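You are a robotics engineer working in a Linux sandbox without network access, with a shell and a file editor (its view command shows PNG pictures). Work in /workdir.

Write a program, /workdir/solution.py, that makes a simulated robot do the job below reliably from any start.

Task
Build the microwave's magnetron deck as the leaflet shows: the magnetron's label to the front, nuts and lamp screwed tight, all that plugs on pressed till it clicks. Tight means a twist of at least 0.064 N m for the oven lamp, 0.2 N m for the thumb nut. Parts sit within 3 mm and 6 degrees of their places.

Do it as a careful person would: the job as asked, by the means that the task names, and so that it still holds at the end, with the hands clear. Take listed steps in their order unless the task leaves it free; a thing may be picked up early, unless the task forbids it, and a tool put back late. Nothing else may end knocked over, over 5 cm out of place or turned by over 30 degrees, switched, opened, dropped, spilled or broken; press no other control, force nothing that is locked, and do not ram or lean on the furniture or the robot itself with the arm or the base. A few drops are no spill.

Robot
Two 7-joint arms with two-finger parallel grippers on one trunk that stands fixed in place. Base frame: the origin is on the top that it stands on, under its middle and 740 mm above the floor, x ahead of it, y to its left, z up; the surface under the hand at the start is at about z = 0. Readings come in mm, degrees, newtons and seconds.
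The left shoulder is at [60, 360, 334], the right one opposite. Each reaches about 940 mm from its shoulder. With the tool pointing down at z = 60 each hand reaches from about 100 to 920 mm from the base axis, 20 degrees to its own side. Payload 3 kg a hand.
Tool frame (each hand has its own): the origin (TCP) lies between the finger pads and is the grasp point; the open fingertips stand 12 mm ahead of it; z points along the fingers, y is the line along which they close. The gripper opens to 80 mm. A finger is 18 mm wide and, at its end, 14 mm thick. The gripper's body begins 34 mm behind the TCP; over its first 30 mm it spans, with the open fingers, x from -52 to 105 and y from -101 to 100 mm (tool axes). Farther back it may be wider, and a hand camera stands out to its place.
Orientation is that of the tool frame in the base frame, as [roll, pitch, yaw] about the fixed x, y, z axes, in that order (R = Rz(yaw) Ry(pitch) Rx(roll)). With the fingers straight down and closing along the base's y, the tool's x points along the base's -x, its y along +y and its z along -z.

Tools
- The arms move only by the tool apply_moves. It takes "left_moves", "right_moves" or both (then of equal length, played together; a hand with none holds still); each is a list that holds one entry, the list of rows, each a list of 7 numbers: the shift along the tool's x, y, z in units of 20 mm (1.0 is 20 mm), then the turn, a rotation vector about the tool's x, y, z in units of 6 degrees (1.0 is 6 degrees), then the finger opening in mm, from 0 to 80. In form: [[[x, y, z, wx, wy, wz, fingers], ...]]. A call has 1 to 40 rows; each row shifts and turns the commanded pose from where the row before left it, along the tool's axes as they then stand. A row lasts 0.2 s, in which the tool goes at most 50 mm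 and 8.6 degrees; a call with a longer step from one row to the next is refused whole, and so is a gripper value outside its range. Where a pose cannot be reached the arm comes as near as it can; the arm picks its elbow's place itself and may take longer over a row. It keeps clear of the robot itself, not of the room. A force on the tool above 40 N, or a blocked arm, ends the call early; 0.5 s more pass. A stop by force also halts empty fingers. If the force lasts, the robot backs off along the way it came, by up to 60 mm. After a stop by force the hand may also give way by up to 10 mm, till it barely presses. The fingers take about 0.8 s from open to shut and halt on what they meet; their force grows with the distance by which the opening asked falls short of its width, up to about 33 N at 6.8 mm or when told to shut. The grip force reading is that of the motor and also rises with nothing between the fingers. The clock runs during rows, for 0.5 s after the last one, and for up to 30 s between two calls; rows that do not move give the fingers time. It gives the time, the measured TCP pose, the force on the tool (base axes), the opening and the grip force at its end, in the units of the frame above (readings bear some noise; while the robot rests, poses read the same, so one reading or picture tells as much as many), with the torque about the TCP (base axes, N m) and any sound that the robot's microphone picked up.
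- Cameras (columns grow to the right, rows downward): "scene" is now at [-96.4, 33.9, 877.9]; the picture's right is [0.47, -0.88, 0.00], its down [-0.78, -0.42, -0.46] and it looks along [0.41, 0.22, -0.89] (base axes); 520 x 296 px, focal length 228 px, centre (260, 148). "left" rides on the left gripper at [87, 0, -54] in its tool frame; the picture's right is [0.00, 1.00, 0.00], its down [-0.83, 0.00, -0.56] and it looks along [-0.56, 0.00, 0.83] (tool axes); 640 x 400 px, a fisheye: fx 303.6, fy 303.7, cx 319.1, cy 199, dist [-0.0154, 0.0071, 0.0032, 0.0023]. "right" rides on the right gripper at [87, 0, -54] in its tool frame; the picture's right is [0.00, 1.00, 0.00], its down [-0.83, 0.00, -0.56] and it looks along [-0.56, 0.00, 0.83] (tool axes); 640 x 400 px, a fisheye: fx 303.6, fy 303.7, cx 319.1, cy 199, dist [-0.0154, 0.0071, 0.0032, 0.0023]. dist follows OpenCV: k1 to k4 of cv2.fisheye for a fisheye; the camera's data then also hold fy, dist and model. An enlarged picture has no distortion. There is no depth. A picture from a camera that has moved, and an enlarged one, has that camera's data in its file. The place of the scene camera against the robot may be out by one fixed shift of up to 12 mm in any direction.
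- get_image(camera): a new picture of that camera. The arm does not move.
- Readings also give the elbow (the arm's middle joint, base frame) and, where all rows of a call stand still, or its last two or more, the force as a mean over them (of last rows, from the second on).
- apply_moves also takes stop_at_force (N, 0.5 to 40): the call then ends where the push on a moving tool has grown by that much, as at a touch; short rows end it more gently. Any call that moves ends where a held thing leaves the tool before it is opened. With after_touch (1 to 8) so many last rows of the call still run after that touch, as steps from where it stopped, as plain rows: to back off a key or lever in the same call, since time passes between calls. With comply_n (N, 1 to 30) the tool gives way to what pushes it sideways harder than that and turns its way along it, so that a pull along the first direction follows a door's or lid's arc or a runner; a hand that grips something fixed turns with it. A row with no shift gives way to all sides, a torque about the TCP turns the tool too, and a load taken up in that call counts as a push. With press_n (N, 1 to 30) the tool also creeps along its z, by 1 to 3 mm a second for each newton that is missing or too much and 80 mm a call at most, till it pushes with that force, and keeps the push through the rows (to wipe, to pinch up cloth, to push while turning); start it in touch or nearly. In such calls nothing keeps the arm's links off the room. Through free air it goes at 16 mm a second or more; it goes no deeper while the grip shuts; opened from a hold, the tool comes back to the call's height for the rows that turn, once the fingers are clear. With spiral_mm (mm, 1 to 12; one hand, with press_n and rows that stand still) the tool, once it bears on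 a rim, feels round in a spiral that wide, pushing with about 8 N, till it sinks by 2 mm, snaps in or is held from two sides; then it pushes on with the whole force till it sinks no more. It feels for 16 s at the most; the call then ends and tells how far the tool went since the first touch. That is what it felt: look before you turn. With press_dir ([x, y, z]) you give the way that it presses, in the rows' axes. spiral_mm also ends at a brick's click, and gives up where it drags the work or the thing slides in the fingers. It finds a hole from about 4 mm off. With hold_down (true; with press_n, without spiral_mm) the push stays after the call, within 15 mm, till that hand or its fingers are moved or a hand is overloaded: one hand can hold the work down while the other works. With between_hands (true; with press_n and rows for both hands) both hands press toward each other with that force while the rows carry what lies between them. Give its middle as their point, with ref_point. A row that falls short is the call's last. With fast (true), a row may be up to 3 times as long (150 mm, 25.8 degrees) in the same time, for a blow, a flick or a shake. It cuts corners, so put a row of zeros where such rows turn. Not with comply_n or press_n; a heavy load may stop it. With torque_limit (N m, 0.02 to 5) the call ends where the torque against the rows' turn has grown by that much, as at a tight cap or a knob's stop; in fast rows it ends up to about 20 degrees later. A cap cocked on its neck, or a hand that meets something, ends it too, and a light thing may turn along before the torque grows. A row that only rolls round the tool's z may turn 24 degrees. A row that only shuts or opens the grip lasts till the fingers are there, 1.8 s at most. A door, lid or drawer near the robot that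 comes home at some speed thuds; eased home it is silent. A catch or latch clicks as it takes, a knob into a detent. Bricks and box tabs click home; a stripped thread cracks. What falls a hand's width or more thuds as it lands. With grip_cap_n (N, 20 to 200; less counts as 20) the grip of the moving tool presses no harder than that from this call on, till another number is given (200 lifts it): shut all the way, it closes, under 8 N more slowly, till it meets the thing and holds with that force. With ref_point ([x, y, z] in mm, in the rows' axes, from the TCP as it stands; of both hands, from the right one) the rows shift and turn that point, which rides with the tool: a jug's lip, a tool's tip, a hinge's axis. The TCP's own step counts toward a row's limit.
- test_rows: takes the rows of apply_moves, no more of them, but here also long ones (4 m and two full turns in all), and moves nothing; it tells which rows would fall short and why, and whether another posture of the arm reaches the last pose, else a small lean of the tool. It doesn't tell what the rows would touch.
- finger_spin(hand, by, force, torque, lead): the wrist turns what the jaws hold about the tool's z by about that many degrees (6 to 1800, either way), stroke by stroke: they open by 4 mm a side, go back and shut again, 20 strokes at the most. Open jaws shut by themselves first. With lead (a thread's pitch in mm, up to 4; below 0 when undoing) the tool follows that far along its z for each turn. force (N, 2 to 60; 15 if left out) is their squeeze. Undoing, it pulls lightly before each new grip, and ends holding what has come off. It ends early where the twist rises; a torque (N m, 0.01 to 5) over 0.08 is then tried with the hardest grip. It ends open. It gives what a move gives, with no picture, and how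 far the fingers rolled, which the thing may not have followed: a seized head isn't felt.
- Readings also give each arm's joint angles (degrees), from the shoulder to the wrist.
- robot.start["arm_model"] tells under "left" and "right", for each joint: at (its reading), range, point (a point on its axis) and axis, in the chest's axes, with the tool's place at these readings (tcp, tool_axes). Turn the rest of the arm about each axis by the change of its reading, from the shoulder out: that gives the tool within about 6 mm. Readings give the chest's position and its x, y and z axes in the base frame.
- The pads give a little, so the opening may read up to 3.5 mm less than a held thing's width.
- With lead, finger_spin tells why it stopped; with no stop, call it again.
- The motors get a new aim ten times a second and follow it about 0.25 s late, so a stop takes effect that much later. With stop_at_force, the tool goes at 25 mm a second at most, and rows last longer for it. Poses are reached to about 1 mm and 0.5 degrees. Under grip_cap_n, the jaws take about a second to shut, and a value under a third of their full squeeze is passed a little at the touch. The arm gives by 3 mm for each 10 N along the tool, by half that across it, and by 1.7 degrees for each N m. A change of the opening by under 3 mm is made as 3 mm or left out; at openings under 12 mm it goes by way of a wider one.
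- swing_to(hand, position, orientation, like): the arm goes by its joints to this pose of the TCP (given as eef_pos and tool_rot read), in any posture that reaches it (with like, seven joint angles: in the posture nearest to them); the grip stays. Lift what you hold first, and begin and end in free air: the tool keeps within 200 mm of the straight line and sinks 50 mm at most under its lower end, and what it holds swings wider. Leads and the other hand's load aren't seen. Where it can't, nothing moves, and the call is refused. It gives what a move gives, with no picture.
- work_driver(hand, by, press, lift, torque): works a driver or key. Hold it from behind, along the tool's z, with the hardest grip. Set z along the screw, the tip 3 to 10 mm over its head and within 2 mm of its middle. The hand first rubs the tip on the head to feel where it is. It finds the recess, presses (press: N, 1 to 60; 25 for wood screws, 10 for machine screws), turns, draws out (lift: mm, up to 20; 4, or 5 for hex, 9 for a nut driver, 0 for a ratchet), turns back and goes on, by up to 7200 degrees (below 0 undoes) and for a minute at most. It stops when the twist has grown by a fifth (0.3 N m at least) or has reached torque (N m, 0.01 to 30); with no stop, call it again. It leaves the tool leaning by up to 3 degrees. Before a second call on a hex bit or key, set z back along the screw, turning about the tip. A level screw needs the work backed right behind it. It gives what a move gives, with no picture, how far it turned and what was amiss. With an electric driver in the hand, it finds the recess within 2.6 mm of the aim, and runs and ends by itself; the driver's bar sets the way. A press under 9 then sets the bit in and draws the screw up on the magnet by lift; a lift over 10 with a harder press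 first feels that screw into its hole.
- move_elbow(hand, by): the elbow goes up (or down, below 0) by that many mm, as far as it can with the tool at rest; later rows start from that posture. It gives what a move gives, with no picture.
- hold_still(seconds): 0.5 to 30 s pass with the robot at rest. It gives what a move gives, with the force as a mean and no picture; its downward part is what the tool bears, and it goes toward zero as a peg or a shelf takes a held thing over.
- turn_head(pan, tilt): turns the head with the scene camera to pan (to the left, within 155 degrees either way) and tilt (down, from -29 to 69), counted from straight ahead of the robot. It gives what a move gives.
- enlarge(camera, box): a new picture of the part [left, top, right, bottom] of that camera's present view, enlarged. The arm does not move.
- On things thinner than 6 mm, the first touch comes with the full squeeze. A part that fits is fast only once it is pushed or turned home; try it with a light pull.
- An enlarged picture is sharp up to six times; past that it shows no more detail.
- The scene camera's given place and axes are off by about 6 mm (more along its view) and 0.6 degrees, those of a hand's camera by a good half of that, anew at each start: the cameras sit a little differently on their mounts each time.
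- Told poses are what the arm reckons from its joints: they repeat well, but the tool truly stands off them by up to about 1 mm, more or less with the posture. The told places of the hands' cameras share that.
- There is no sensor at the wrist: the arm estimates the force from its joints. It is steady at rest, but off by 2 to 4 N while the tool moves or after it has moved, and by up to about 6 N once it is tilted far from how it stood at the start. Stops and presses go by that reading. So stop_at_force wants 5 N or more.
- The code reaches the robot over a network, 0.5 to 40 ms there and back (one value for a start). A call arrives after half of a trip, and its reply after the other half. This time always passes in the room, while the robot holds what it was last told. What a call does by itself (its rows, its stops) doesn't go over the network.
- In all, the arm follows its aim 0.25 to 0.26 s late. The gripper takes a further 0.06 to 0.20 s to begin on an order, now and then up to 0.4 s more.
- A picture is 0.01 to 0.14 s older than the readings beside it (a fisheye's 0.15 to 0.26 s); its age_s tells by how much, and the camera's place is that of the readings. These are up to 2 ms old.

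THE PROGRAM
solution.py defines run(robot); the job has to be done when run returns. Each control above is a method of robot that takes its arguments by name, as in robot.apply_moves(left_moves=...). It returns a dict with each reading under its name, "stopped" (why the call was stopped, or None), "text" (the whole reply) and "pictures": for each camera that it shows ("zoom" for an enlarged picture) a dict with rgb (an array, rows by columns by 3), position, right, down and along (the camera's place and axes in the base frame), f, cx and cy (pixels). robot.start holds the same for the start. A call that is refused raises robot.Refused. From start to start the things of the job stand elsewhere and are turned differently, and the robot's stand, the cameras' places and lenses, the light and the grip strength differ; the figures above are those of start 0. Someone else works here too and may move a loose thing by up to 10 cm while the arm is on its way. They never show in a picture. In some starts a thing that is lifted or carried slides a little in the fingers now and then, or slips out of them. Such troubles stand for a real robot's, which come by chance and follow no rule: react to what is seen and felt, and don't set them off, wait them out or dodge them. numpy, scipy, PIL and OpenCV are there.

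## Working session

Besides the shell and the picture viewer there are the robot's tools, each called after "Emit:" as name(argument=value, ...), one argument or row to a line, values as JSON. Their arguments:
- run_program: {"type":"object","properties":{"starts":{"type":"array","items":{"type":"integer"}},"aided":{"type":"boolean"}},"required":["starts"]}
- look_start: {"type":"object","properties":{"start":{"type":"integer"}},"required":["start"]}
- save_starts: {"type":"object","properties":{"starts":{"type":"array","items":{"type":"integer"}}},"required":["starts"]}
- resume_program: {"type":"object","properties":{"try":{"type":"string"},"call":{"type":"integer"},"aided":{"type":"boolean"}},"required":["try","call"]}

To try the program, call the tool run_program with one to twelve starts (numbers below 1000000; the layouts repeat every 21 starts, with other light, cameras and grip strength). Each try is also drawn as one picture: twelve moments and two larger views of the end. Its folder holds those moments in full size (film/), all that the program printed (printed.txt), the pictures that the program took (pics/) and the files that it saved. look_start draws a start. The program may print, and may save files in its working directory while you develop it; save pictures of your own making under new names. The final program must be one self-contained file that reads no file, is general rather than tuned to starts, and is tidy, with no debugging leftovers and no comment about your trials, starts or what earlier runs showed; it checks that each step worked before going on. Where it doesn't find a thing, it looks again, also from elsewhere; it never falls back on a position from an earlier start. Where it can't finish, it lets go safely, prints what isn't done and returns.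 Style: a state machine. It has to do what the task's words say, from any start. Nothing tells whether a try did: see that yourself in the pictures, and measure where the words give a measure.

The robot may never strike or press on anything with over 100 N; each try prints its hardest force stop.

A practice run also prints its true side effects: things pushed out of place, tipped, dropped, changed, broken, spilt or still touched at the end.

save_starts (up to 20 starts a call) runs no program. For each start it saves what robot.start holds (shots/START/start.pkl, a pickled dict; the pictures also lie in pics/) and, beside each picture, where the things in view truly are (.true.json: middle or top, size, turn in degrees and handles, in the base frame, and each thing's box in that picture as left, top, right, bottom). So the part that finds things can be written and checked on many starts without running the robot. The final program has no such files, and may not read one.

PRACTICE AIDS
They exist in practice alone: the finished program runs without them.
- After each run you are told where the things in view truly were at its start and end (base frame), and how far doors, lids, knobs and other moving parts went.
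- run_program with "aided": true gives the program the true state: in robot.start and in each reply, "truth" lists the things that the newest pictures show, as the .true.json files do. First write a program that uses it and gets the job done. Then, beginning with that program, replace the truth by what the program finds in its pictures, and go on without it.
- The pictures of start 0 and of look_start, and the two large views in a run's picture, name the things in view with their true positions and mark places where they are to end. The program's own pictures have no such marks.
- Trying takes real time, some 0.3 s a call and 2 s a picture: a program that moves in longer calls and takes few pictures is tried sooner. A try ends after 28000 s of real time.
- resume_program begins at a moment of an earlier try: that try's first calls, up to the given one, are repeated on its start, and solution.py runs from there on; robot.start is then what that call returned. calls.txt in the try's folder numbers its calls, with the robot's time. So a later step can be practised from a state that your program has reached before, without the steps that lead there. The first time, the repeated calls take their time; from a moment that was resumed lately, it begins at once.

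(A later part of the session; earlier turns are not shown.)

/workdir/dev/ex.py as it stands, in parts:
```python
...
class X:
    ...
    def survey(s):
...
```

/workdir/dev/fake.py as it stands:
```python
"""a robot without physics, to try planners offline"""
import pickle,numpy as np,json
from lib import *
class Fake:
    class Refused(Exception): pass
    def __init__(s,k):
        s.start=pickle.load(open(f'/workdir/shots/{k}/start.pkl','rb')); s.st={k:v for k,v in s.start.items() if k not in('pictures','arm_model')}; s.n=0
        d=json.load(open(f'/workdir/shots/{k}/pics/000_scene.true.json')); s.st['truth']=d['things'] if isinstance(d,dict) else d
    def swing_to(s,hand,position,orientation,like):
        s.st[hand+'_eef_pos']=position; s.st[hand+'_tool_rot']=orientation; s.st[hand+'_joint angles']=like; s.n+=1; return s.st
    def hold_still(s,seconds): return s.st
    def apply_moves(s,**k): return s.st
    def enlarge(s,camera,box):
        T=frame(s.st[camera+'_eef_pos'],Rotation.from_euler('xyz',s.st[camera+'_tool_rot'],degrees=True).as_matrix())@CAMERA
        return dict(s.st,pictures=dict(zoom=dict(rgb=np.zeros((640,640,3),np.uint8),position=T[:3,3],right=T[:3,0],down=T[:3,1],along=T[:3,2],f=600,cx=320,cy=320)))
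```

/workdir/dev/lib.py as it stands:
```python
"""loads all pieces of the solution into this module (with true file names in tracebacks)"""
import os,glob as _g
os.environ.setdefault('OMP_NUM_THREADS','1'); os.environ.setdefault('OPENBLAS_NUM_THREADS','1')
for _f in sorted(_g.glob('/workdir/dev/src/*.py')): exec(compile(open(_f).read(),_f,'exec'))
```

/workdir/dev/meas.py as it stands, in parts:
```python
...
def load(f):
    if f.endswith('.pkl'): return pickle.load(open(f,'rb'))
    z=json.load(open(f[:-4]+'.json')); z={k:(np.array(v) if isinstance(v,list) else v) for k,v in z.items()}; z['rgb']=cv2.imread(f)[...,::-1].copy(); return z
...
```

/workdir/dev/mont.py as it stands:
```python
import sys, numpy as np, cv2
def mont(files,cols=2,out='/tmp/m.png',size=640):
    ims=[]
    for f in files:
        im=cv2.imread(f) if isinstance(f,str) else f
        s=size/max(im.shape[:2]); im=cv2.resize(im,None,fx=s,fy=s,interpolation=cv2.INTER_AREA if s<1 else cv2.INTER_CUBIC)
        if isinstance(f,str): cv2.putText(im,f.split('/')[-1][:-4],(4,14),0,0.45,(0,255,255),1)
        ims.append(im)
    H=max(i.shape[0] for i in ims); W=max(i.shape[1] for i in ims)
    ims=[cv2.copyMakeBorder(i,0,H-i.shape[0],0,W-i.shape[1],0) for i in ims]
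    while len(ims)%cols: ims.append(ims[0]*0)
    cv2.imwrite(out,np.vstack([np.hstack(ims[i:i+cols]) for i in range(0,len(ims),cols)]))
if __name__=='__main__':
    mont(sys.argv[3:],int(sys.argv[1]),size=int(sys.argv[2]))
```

Emit:
run_program(
  starts=[0,1,2,3,4,5,6,7,8,9],
  aided=true,
)

```text
start 0: the program ran to its end; ended at 95 s after 67 calls; force stops 0; side effects: none; picture: runs/010_start0/film.png
truly, at the start (base frame, mm): magnetron deck middle [280.0, 250.0, 30.0], turned -90.0 degrees; mesh gasket middle [455.0, 326.0, 19.0], turned -87.0 degrees; magnetron middle [211.0, 543.0, 65.0], turned -88.0 degrees; fan motor middle [304.0, -23.0, 27.0], turned -85.0 degrees; air duct middle [344.0, 691.0, 50.0], turned 165.0 degrees; capacitor middle [582.0, -137.0, 45.0], turned -12.0 degrees; rubber grommet middle [259.0, -274.0, 6.0], turned -171.0 degrees; thumb nut middle [264.0, -113.0, 16.0], turned -96.0 degrees; thumb nut middle [259.0, -169.0, 16.0], turned -96.0 degrees; thumb nut middle [324.0, -119.0, 16.0], turned -96.0 degrees; thumb nut middle [319.0, -175.0, 16.0], turned -96.0 degrees; thermal cutout middle [484.0, 223.0, 10.0], turned 65.0 degrees; filter box lid middle [585.0, 523.0, 12.0], turned 38.0 degrees; blower wheel middle [233.0, 735.0, 14.0], turned 42.0 degrees; cartridge fuse middle [479.0, 65.0, 21.0], turned -90.0 degrees; power relay middle [484.0, 175.0, 19.0], turned -132.0 degrees
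truly, at the end (base frame, mm): magnetron deck middle [280.0, 250.0, 30.0], turned -90.0 degrees; mesh gasket middle [455.0, 326.0, 19.0], turned -87.0 degrees; magnetron middle [211.0, 543.0, 65.0], turned -88.0 degrees; fan motor middle [304.0, -23.0, 27.0], turned -85.0 degrees; air duct middle [344.0, 691.0, 50.0], turned 165.0 degrees; capacitor middle [582.0, -137.0, 45.0], turned -12.0 degrees; rubber grommet middle [259.0, -274.0, 6.0], turned -171.0 degrees; rubber grommet middle [65.0, 113.0, 6.0], turned 88.0 degrees; thumb nut middle [264.0, -113.0, 16.0], turned -96.0 degrees; thumb nut middle [259.0, -169.0, 16.0], turned -96.0 degrees; thumb nut middle [324.0, -119.0, 16.0], turned -96.0 degrees; thumb nut middle [319.0, -175.0, 16.0], turned -96.0 degrees; thermal cutout middle [484.0, 223.0, 10.0], turned 65.0 degrees; filter box lid middle [585.0, 523.0, 12.0], turned 38.0 degrees; blower wheel middle [233.0, 735.0, 14.0], turned 42.0 degrees; cartridge fuse middle [479.0, 65.0, 21.0], turned -90.0 degrees

start 1: the program ran to its end; ended at 92 s after 66 calls; force stops 0; side effects: none; picture: runs/010_start1/film.png
truly, at the start (base frame, mm): magnetron deck middle [310.0, 58.0, 30.0], turned -94.0 degrees; mesh gasket middle [478.0, 170.0, 19.0], turned -90.0 degrees; magnetron middle [237.0, 381.0, 54.0], turned 84.0 degrees; fan motor middle [321.0, -233.0, 27.0], turned -89.0 degrees; air duct middle [376.0, 514.0, 50.0], turned -159.0 degrees; capacitor middle [572.0, -273.0, 45.0], turned -161.0 degrees; thumb nut middle [259.0, -324.0, 16.0], turned -94.0 degrees; thumb nut middle [236.0, -378.0, 16.0], turned -124.0 degrees; thumb nut middle [318.0, -328.0, 16.0], turned -94.0 degrees; thumb nut middle [314.0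, -384.0, 16.0], turned -94.0 degrees; thermal cutout middle [556.0, 458.0, 10.0], turned -16.0 degrees; filter box lid middle [478.0, 245.0, 20.0], turned -90.0 degrees; cartridge fuse middle [479.0, -135.0, 21.0], turned -90.0 degrees; power relay middle [491.0, -185.0, 22.0], turned 37.0 degrees; terminal boot middle [472.0, 24.0, 10.0], turned 83.0 degrees; oven lamp middle [461.0, 345.0, 20.0], turned -62.0 degrees
truly, at the end (base frame, mm): magnetron deck middle [310.0, 58.0, 30.0], turned -94.0 degrees; mesh gasket middle [478.0, 170.0, 19.0], turned -90.0 degrees; magnetron middle [237.0, 381.0, 54.0], turned 84.0 degrees; fan motor middle [321.0, -233.0, 27.0], turned -89.0 degrees; air duct middle [376.0, 514.0, 50.0], turned -159.0 degrees; capacitor middle [572.0, -273.0, 45.0], turned -161.0 degrees; rubber grommet middle [127.0, -119.0, 6.0], turned 56.0 degrees; rubber grommet middle [82.0, -165.0, 6.0], turned -154.0 degrees; thumb nut middle [259.0, -324.0, 16.0], turned -94.0 degrees; thumb nut middle [236.0, -378.0, 16.0], turned -124.0 degrees; thumb nut middle [318.0, -328.0, 16.0], turned -94.0 degrees; thumb nut middle [314.0, -384.0, 16.0], turned -94.0 degrees; thermal cutout middle [556.0, 458.0, 10.0], turned -16.0 degrees; filter box lid middle [478.0, 245.0, 20.0], turned -90.0 degrees; cartridge fuse middle [479.0, -135.0, 21.0], turned -90.0 degrees; power relay middle [491.0, -185.0, 22.0], turned 37.0 degrees

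start 2: the program ran to its end; ended at 88 s after 66 calls; force stops 0; side effects: none; picture: runs/010_start2/film.png
truly, at the start (base frame, mm): magnetron deck middle [261.0, 49.0, 30.0], turned -87.0 degrees; mesh gasket middle [474.0, 173.0, 19.0], turned -90.0 degrees; magnetron middle [281.0, 342.0, 65.0], turned -97.0 degrees; fan motor middle [181.0, -223.0, 27.0], turned 97.0 degrees; air duct middle [303.0, 458.0, 50.0], turned -110.0 degrees; capacitor middle [431.0, -325.0, 45.0], turned -67.0 degrees; rubber grommet middle [483.0, -421.0, 6.0], turned -3.0 degrees; thumb nut middle [299.0, -311.0, 16.0], turned -88.0 degrees; thumb nut middle [301.0, -367.0, 16.0], turned -88.0 degrees; thumb nut middle [359.0, -309.0, 16.0], turned -88.0 degrees; thumb nut middle [342.0, -384.0, 16.0], turned 169.0 degrees; thermal cutout middle [407.0, 88.0, 10.0], turned -55.0 degrees; filter box lid middle [474.0, 248.0, 20.0], turned -90.0 degrees; blower wheel middle [473.0, 508.0, 14.0], turned -106.0 degrees; cartridge fuse middle [456.0, -100.0, 21.0], turned -86.0 degrees; power relay middle [507.0, -313.0, 14.0], turned -155.0 degrees
truly, at the end (base frame, mm): magnetron deck middle [261.0, 49.0, 30.0], turned -87.0 degrees; mesh gasket middle [474.0, 173.0, 19.0], turned -90.0 degrees; magnetron middle [281.0, 342.0, 65.0], turned -97.0 degrees; fan motor middle [181.0, -223.0, 27.0], turned 97.0 degrees; air duct middle [303.0, 458.0, 50.0], turned -110.0 degrees; capacitor middle [431.0, -325.0, 45.0], turned -67.0 degrees; rubber grommet middle [38.0, -176.0, 6.0], turned -88.0 degrees; rubber grommet middle [483.0, -421.0, 6.0], turned -3.0 degrees; thumb nut middle [299.0, -311.0, 16.0], turned -88.0 degrees; thumb nut middle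 [301.0, -367.0, 16.0], turned -88.0 degrees; thumb nut middle [359.0, -309.0, 16.0], turned -88.0 degrees; thumb nut middle [342.0, -384.0, 16.0], turned 169.0 degrees; thermal cutout middle [407.0, 88.0, 10.0], turned -55.0 degrees; filter box lid middle [474.0, 248.0, 20.0], turned -90.0 degrees; blower wheel middle [473.0, 508.0, 14.0], turned -106.0 degrees; cartridge fuse middle [456.0, -100.0, 21.0], turned -86.0 degrees

start 3: the program ran to its end; ended at 97 s after 68 calls; force stops 0; side effects: none; picture: runs/010_start3/film.png
truly, at the start (base frame, mm): magnetron deck middle [306.0, 275.0, 30.0], turned -91.0 degrees; mesh gasket middle [480.0, 365.0, 19.0], turned -89.0 degrees; magnetron middle [321.0, 594.0, 65.0], turned -100.0 degrees; fan motor middle [119.0, 80.0, 27.0], turned 6.0 degrees; air duct middle [327.0, 767.0, 50.0], turned 160.0 degrees; capacitor middle [495.0, -55.0, 53.0], turned -121.0 degrees; rubber grommet middle [573.0, -139.0, 6.0], turned 40.0 degrees; thumb nut middle [296.0, -109.0, 16.0], turned -91.0 degrees; thumb nut middle [295.0, -165.0, 16.0], turned -91.0 degrees; thumb nut middle [356.0, -110.0, 16.0], turned -91.0 degrees; thumb nut middle [355.0, -166.0, 16.0], turned -91.0 degrees; thermal cutout middle [447.0, 200.0, 10.0], turned 82.0 degrees; filter box lid middle [467.0, 616.0, 17.0], turned 2.0 degrees; cartridge fuse middle [479.0, 65.0, 21.0], turned -90.0 degrees; power relay middle [429.0, -131.0, 14.0], turned -54.0 degrees; terminal boot middle [640.0, -58.0, 10.0], turned 43.0 degrees
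truly, at the end (base frame, mm): magnetron deck middle [306.0, 275.0, 30.0], turned -91.0 degrees; mesh gasket middle [480.0, 365.0, 19.0], turned -89.0 degrees; magnetron middle [321.0, 594.0, 65.0], turned -100.0 degrees; fan motor middle [119.0, 80.0, 27.0], turned 6.0 degrees; air duct middle [327.0, 767.0, 50.0], turned 160.0 degrees; capacitor middle [495.0, -55.0, 53.0], turned -121.0 degrees; rubber grommet middle [573.0, -139.0, 6.0], turned 40.0 degrees; thumb nut middle [296.0, -109.0, 16.0], turned -91.0 degrees; thumb nut middle [295.0, -165.0, 16.0], turned -91.0 degrees; thumb nut middle [356.0, -110.0, 16.0], turned -91.0 degrees; thumb nut middle [355.0, -166.0, 16.0], turned -91.0 degrees; thermal cutout middle [447.0, 200.0, 10.0], turned 82.0 degrees; filter box lid middle [467.0, 616.0, 17.0], turned 2.0 degrees; blower wheel middle [82.0, 553.0, 14.0], turned -27.0 degrees; cartridge fuse middle [479.0, 65.0, 21.0], turned -90.0 degrees; power relay middle [429.0, -131.0, 14.0], turned -54.0 degrees

start 4: the program ran to its end; ended at 87 s after 65 calls; force stops 0; side effects: none; picture: runs/010_start4/film.png
truly, at the start (base frame, mm): magnetron deck middle [292.0, 135.0, 30.0], turned -91.0 degrees; mesh gasket middle [478.0, 270.0, 19.0], turned -90.0 degrees; magnetron middle [330.0, 452.0, 65.0], turned -105.0 degrees; fan motor middle [316.0, -138.0, 27.0], turned -89.0 degrees; air duct middle [532.0, 591.0, 50.0], turned -57.0 degrees; capacitor middle [398.0, -349.0, 45.0], turned -47.0 degrees; thumb nut middle [315.0, -210.0, 16.0], turned -92.0 degrees; thumb nut middle [313.0, -266.0, 16.0], turned -92.0 degrees; thumb nut middle [364.0, -205.0, 16.0], turned 11.0 degrees; thumb nut middle [373.0, -268.0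, 16.0], turned -92.0 degrees; thermal cutout middle [465.0, 80.0, 10.0], turned -113.0 degrees; filter box lid middle [238.0, 583.0, 12.0], turned 180.0 degrees; blower wheel middle [42.0, 531.0, 14.0], turned 22.0 degrees; cartridge fuse middle [464.0, -48.0, 21.0], turned -92.0 degrees; power relay middle [652.0, -196.0, 14.0], turned -3.0 degrees; terminal boot middle [124.0, -92.0, 10.0], turned 96.0 degrees
truly, at the end (base frame, mm): magnetron deck middle [292.0, 135.0, 30.0], turned -91.0 degrees; mesh gasket middle [478.0, 270.0, 19.0], turned -90.0 degrees; magnetron middle [330.0, 452.0, 65.0], turned -105.0 degrees; fan motor middle [316.0, -138.0, 27.0], turned -89.0 degrees; air duct middle [532.0, 591.0, 50.0], turned -57.0 degrees; capacitor middle [398.0, -349.0, 45.0], turned -47.0 degrees; rubber grommet middle [271.0, -322.0, 6.0], turned -118.0 degrees; thumb nut middle [364.0, -205.0, 16.0], turned 11.0 degrees; thumb nut middle [373.0, -268.0, 16.0], turned -92.0 degrees; thermal cutout middle [465.0, 80.0, 10.0], turned -113.0 degrees; filter box lid middle [238.0, 583.0, 12.0], turned 180.0 degrees; blower wheel middle [42.0, 531.0, 14.0], turned 22.0 degrees; cartridge fuse middle [464.0, -48.0, 21.0], turned -92.0 degrees; power relay middle [652.0, -196.0, 14.0], turned -3.0 degrees; terminal boot middle [124.0, -92.0, 10.0], turned 96.0 degrees; oven lamp middle [478.0, 470.0, 35.0], turned -90.0 degrees

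start 5: the program ran to its end; ended at 92 s after 66 calls; force stops 0; side effects: none; picture: runs/010_start5/film.png
truly, at the start (base frame, mm): magnetron deck middle [313.0, 50.0, 30.0], turned -90.0 degrees; mesh gasket middle [478.0, 170.0, 19.0], turned -90.0 degrees; magnetron middle [231.0, 391.0, 65.0], turned -118.0 degrees; fan motor middle [72.0, -180.0, 27.0], turned -49.0 degrees; air duct middle [309.0, 577.0, 50.0], turned -31.0 degrees; capacitor middle [448.0, -417.0, 45.0], turned 23.0 degrees; thumb nut middle [244.0, -322.0, 16.0], turned -85.0 degrees; thumb nut middle [249.0, -378.0, 16.0], turned -85.0 degrees; thumb nut middle [308.0, -326.0, 16.0], turned 113.0 degrees; thumb nut middle [309.0, -372.0, 16.0], turned -85.0 degrees; thermal cutout middle [432.0, 289.0, 14.0], turned -178.0 degrees; filter box lid middle [579.0, 406.0, 12.0], turned -39.0 degrees; blower wheel middle [129.0, 125.0, 14.0], turned -13.0 degrees; cartridge fuse middle [471.0, -139.0, 21.0], turned -92.0 degrees; power relay middle [467.0, -25.0, 18.0], turned 109.0 degrees; terminal boot middle [401.0, -239.0, 10.0], turned 111.0 degrees
truly, at the end (base frame, mm): magnetron deck middle [313.0, 50.0, 30.0], turned -90.0 degrees; mesh gasket middle [478.0, 170.0, 19.0], turned -90.0 degrees; magnetron middle [231.0, 391.0, 65.0], turned -118.0 degrees; fan motor middle [72.0, -180.0, 27.0], turned -49.0 degrees; air duct middle [309.0, 577.0, 50.0], turned -31.0 degrees; capacitor middle [448.0, -417.0, 45.0], turned 23.0 degrees; rubber grommet middle [382.0, -379.0, 6.0], turned 142.0 degrees; rubber grommet middle [225.0, -452.0, 6.0], turned -171.0 degrees; thumb nut middle [244.0, -322.0, 16.0], turned -85.0 degrees; thumb nut middle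 [249.0, -378.0, 16.0], turned -85.0 degrees; thumb nut middle [308.0, -326.0, 16.0], turned 113.0 degrees; thumb nut middle [309.0, -372.0, 16.0], turned -85.0 degrees; thermal cutout middle [432.0, 289.0, 14.0], turned -178.0 degrees; filter box lid middle [579.0, 406.0, 12.0], turned -39.0 degrees; blower wheel middle [129.0, 125.0, 14.0], turned -13.0 degrees; cartridge fuse middle [471.0, -139.0, 21.0], turned -92.0 degrees

start 6: the program ran to its end; ended at 92 s after 66 calls; force stops 0; side effects: none; picture: runs/010_start6/film.png
truly, at the start (base frame, mm): magnetron deck middle [297.0, 155.0, 30.0], turned -87.0 degrees; mesh gasket middle [478.0, 270.0, 19.0], turned -90.0 degrees; magnetron middle [323.0, 498.0, 65.0], turned -75.0 degrees; fan motor middle [206.0, -127.0, 27.0], turned -97.0 degrees; air duct middle [208.0, 662.0, 50.0], turned -105.0 degrees; capacitor middle [581.0, -138.0, 16.0], turned -65.0 degrees; rubber grommet middle [334.0, -121.0, 6.0], turned -164.0 degrees; thumb nut middle [277.0, -230.0, 16.0], turned -81.0 degrees; thumb nut middle [286.0, -286.0, 16.0], turned -81.0 degrees; thumb nut middle [337.0, -221.0, 16.0], turned -81.0 degrees; thumb nut middle [364.0, -289.0, 16.0], turned 141.0 degrees; thermal cutout middle [463.0, 112.0, 10.0], turned -55.0 degrees; filter box lid middle [478.0, 345.0, 20.0], turned -90.0 degrees; blower wheel middle [129.0, 526.0, 14.0], turned -142.0 degrees; cartridge fuse middle [470.0, -35.0, 21.0], turned -87.0 degrees; power relay middle [433.0, -232.0, 19.0], turned -26.0 degrees
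truly, at the end (base frame, mm): magnetron deck middle [297.0, 155.0, 30.0], turned -87.0 degrees; mesh gasket middle [478.0, 270.0, 19.0], turned -90.0 degrees; magnetron middle [323.0, 498.0, 65.0], turned -75.0 degrees; fan motor middle [206.0, -127.0, 27.0], turned -97.0 degrees; air duct middle [208.0, 662.0, 50.0], turned -105.0 degrees; capacitor middle [581.0, -138.0, 16.0], turned -65.0 degrees; rubber grommet middle [334.0, -121.0, 6.0], turned -164.0 degrees; rubber grommet middle [40.0, -128.0, 6.0], turned 83.0 degrees; thumb nut middle [277.0, -230.0, 16.0], turned -81.0 degrees; thumb nut middle [286.0, -286.0, 16.0], turned -81.0 degrees; thumb nut middle [337.0, -221.0, 16.0], turned -81.0 degrees; thumb nut middle [364.0, -289.0, 16.0], turned 141.0 degrees; thermal cutout middle [463.0, 112.0, 10.0], turned -55.0 degrees; filter box lid middle [478.0, 345.0, 20.0], turned -90.0 degrees; blower wheel middle [129.0, 526.0, 14.0], turned -142.0 degrees; cartridge fuse middle [470.0, -35.0, 21.0], turned -87.0 degrees

start 7: the program ran to its end; ended at 89 s after 66 calls; force stops 0; side effects: none; picture: runs/010_start7/film.png
truly, at the start (base frame, mm): magnetron deck middle [253.0, 54.0, 30.0], turned -97.0 degrees; mesh gasket middle [447.0, 191.0, 19.0], turned -92.0 degrees; magnetron middle [288.0, 368.0, 65.0], turned -82.0 degrees; fan motor middle [308.0, -230.0, 27.0], turned -90.0 degrees; air duct middle [416.0, 573.0, 50.0], turned -124.0 degrees; capacitor middle [444.0, -268.0, 53.0], turned -157.0 degrees; thumb nut middle [254.0, -344.0, 16.0], turned -99.0 degrees; thumb nut middle [226.0, -408.0, 16.0], turned 100.0 degrees; thumb nut middle [313.0, -354.0, 16.0], turned -99.0 degrees; thumb nut middle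 [304.0, -409.0, 16.0], turned -99.0 degrees; thermal cutout middle [441.0, 288.0, 18.0], turned -176.0 degrees; filter box lid middle [520.0, 345.0, 16.0], turned -125.0 degrees; blower wheel middle [216.0, 482.0, 14.0], turned -30.0 degrees; cartridge fuse middle [457.0, -117.0, 21.0], turned -83.0 degrees; power relay middle [422.0, 61.0, 14.0], turned 175.0 degrees; terminal boot middle [483.0, -365.0, 10.0], turned -163.0 degrees
truly, at the end (base frame, mm): magnetron deck middle [253.0, 54.0, 30.0], turned -97.0 degrees; mesh gasket middle [447.0, 191.0, 19.0], turned -92.0 degrees; magnetron middle [288.0, 368.0, 65.0], turned -82.0 degrees; fan motor middle [308.0, -230.0, 27.0], turned -90.0 degrees; air duct middle [416.0, 573.0, 50.0], turned -124.0 degrees; capacitor middle [444.0, -268.0, 53.0], turned -157.0 degrees; rubber grommet middle [101.0, -210.0, 6.0], turned -90.0 degrees; rubber grommet middle [153.0, -271.0, 6.0], turned -84.0 degrees; thumb nut middle [254.0, -344.0, 16.0], turned -99.0 degrees; thumb nut middle [226.0, -408.0, 16.0], turned 100.0 degrees; thumb nut middle [313.0, -354.0, 16.0], turned -99.0 degrees; thumb nut middle [304.0, -409.0, 16.0], turned -99.0 degrees; thermal cutout middle [441.0, 288.0, 18.0], turned -176.0 degrees; filter box lid middle [520.0, 345.0, 16.0], turned -125.0 degrees; blower wheel middle [216.0, 482.0, 14.0], turned -30.0 degrees; cartridge fuse middle [457.0, -117.0, 21.0], turned -83.0 degrees

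start 8: the program ran to its end; ended at 90 s after 66 calls; force stops 0; side effects: none; picture: runs/010_start8/film.png
truly, at the start (base frame, mm): magnetron deck middle [309.0, -40.0, 30.0], turned -90.0 degrees; mesh gasket middle [472.0, 26.0, 19.0], turned -88.0 degrees; magnetron middle [285.0, 288.0, 65.0], turned -89.0 degrees; fan motor middle [330.0, -343.0, 27.0], turned -94.0 degrees; air duct middle [454.0, 369.0, 50.0], turned -6.0 degrees; capacitor middle [544.0, -317.0, 45.0], turned 121.0 degrees; rubber grommet middle [426.0, -458.0, 6.0], turned 101.0 degrees; thumb nut middle [273.0, -418.0, 16.0], turned 10.0 degrees; thumb nut middle [293.0, -471.0, 16.0], turned -89.0 degrees; thumb nut middle [352.0, -415.0, 16.0], turned -89.0 degrees; thumb nut middle [340.0, -469.0, 16.0], turned -93.0 degrees; thermal cutout middle [139.0, 196.0, 10.0], turned 171.0 degrees; filter box lid middle [469.0, 101.0, 20.0], turned -88.0 degrees; blower wheel middle [99.0, -10.0, 14.0], turned -137.0 degrees; cartridge fuse middle [479.0, -235.0, 21.0], turned -90.0 degrees; power relay middle [536.0, -401.0, 14.0], turned -12.0 degrees
truly, at the end (base frame, mm): magnetron deck middle [309.0, -40.0, 30.0], turned -90.0 degrees; mesh gasket middle [472.0, 26.0, 19.0], turned -88.0 degrees; magnetron middle [285.0, 288.0, 65.0], turned -89.0 degrees; fan motor middle [330.0, -343.0, 27.0], turned -94.0 degrees; air duct middle [454.0, 369.0, 50.0], turned -6.0 degrees; capacitor middle [544.0, -317.0, 45.0], turned 121.0 degrees; rubber grommet middle [426.0, -458.0, 6.0], turned 101.0 degrees; rubber grommet middle [66.0, -529.0, 6.0], turned -103.0 degrees; thumb nut middle [273.0, -418.0, 16.0], turned 10.0 degrees; thumb nut middle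 [293.0, -471.0, 16.0], turned -89.0 degrees; thumb nut middle [352.0, -415.0, 16.0], turned -89.0 degrees; thumb nut middle [340.0, -469.0, 16.0], turned -93.0 degrees; filter box lid middle [469.0, 101.0, 20.0], turned -88.0 degrees; blower wheel middle [99.0, -10.0, 14.0], turned -137.0 degrees; cartridge fuse middle [479.0, -235.0, 21.0], turned -90.0 degrees; power relay middle [536.0, -401.0, 14.0], turned -12.0 degrees

start 9: the program ran to its end; ended at 93 s after 67 calls; force stops 0; side effects: none; picture: runs/010_start9/film.png
truly, at the start (base frame, mm): magnetron deck middle [307.0, 279.0, 30.0], turned -92.0 degrees; mesh gasket middle [478.0, 370.0, 19.0], turned -90.0 degrees; magnetron middle [308.0, 555.0, 65.0], turned -90.0 degrees; fan motor middle [154.0, -174.0, 27.0], turned 169.0 degrees; air duct middle [137.0, 626.0, 50.0], turned 138.0 degrees; capacitor middle [285.0, -290.0, 45.0], turned -61.0 degrees; rubber grommet middle [430.0, -216.0, 6.0], turned 61.0 degrees; rubber grommet middle [415.0, -24.0, 6.0], turned 117.0 degrees; thumb nut middle [379.0, -118.0, 16.0], turned 81.0 degrees; thumb nut middle [369.0, -162.0, 16.0], turned -87.0 degrees; thermal cutout middle [508.0, 680.0, 10.0], turned -75.0 degrees; filter box lid middle [478.0, 445.0, 20.0], turned -90.0 degrees; blower wheel middle [405.0, 662.0, 14.0], turned -97.0 degrees; cartridge fuse middle [479.0, 65.0, 21.0], turned -90.0 degrees; power relay middle [90.0, 230.0, 14.0], turned -11.0 degrees; terminal boot middle [100.0, 150.0, 10.0], turned -138.0 degrees
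truly, at the end (base frame, mm): magnetron deck middle [307.0, 279.0, 30.0], turned -92.0 degrees; mesh gasket middle [478.0, 370.0, 19.0], turned -90.0 degrees; magnetron middle [308.0, 555.0, 65.0], turned -90.0 degrees; fan motor middle [154.0, -174.0, 27.0], turned 169.0 degrees; air duct middle [137.0, 626.0, 50.0], turned 138.0 degrees; capacitor middle [285.0, -290.0, 45.0], turned -61.0 degrees; rubber grommet middle [430.0, -216.0, 6.0], turned 61.0 degrees; rubber grommet middle [415.0, -24.0, 6.0], turned 117.0 degrees; thumb nut middle [379.0, -118.0, 16.0], turned 81.0 degrees; thermal cutout middle [508.0, 680.0, 10.0], turned -75.0 degrees; filter box lid middle [478.0, 445.0, 20.0], turned -90.0 degrees; blower wheel middle [405.0, 662.0, 14.0], turned -97.0 degrees; cartridge fuse middle [479.0, 65.0, 21.0], turned -90.0 degrees; power relay middle [90.0, 230.0, 14.0], turned -11.0 degrees; terminal boot middle [100.0, 150.0, 10.0], turned -138.0 degrees; oven lamp middle [478.0, 570.0, 35.0], turned -90.0 degrees
```

```bash
cd /workdir; ls runs; cat runs/010_start3/log.txt; python3 - <<'E'
import sys,pickle; sys.path.insert(0,'/workdir/dev')
from mont import mont
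d=pickle.load(open('/workdir/runs/010_start3/survey.pkl','rb'))
mont([v['pic']['rgb'][...,::-1].copy() for v in d['views']],6,size=300); print([(v['pic']['rgb'].shape,round(v['pic']['f'])) for v in d['views']])
E
```

```text
002_start1
003_start0
004_start0
005_start0
006_start0
007_start2
007_start4
008_start2
008_start4
009_start8
010_start0
010_start1
010_start2
010_start3
010_start4
010_start5
010_start6
010_start7
010_start8
010_start9
470 700 left [471. 700. 505.] [-41.  24.  -4.  71.   8. 110.  16.] 0.1 435
170 700 left [172. 699. 505.] [-38. -11. -28. 114.  -7. 102.  -4.] 0.1 435
470 380 left [470. 380. 504.] [-16.  -9.  -1. 115.  17.  94.  41.] 0.2 435
190 380 left [190. 380. 505.] [-12. -52.  -6. 147.   2. 110.  16.] 0.1 435
190 70 left [191.  69. 505.] [ 30. -19.  30. 121.   8. 102.  -4.] 0.1 435
470 70 left [470.  69. 505.] [ 17.  18.  29.  82. -15. 108. -14.] 0.2 435
470 -240 left [ 470. -241.  505.] [ 32.  23.  42.  84. -42.  73. -99.] 0.2 533
190 -240 left [ 191. -240.  505.] [38. 22. 35. 81. 12. 89. 70.] 0.1 534
170 -560 right [ 170. -560.  505.] [-26. -37. -27. 134.  -9. 105.  15.] 0.1 435
470 -560 right [ 468. -561.  505.] [-35.   5.   1.  98.  11. 101.  25.] 0.1 435
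deck right [263. 219. 352.] [48. 29. 26. 86. -6. 63. 11.]
deck right [259. 327. 352.] [ 61.  41.   6.  62.   4.  97. 102.]
deck right [541. 274. 303.] [  49.   51.   12.   49.    6.   90. -123.]
deck left [189. 266. 352.] [ 33. -53.  -2. 166. -16.  83.  41.]
deck left [349. 329. 353.] [ 16. -26.  -1. 148.  10.  76. -54.]
deck left [511. 158. 302.] [  33.  -12.   -9.  138.   -4.   72. -184.]
[((640, 640, 3), 435), ((640, 640, 3), 433), ((640, 640, 3), 435), ((640, 640, 3), 435), ((640, 640, 3), 435), ((640, 640, 3), 435), ((640, 640, 3), 435), ((640, 640, 3), 533), ((640, 640, 3), 534), ((640, 640, 3), 435), ((640, 640, 3), 433), ((640, 640, 3), 435), ((640, 640, 3), 502), ((640, 640, 3), 514), ((640, 640, 3), 534), ((640, 640, 3), 688), ((640, 640, 3), 508), ((640, 640, 3), 486)]
```

View /tmp/m.png

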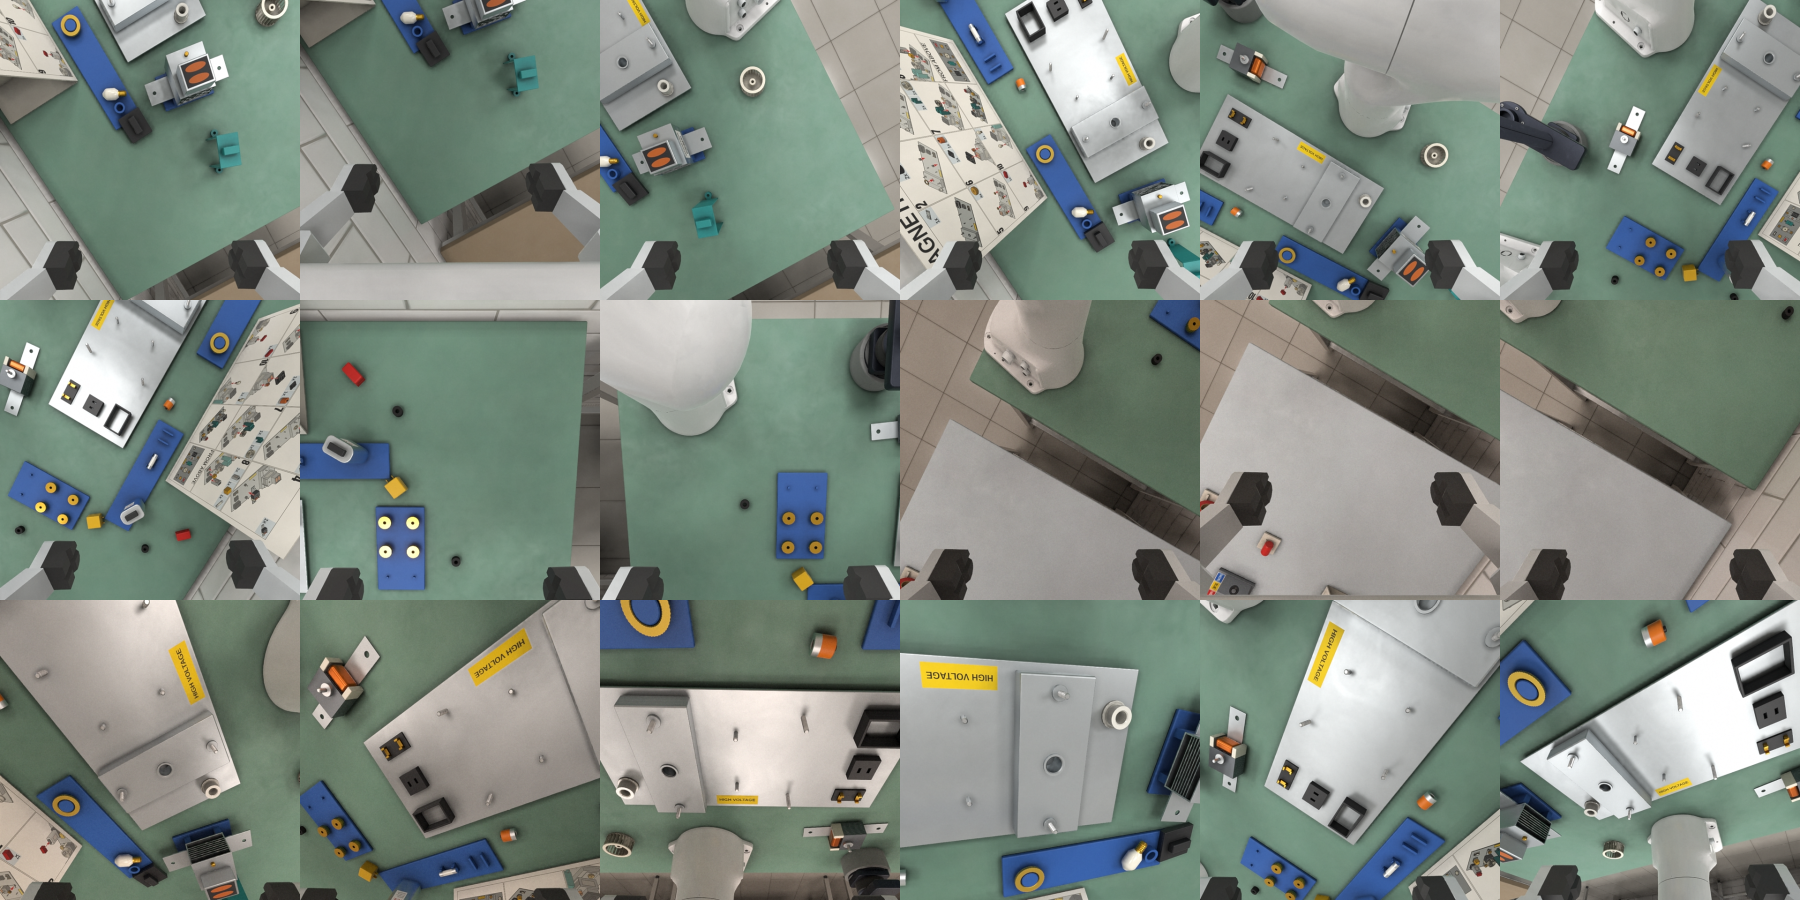

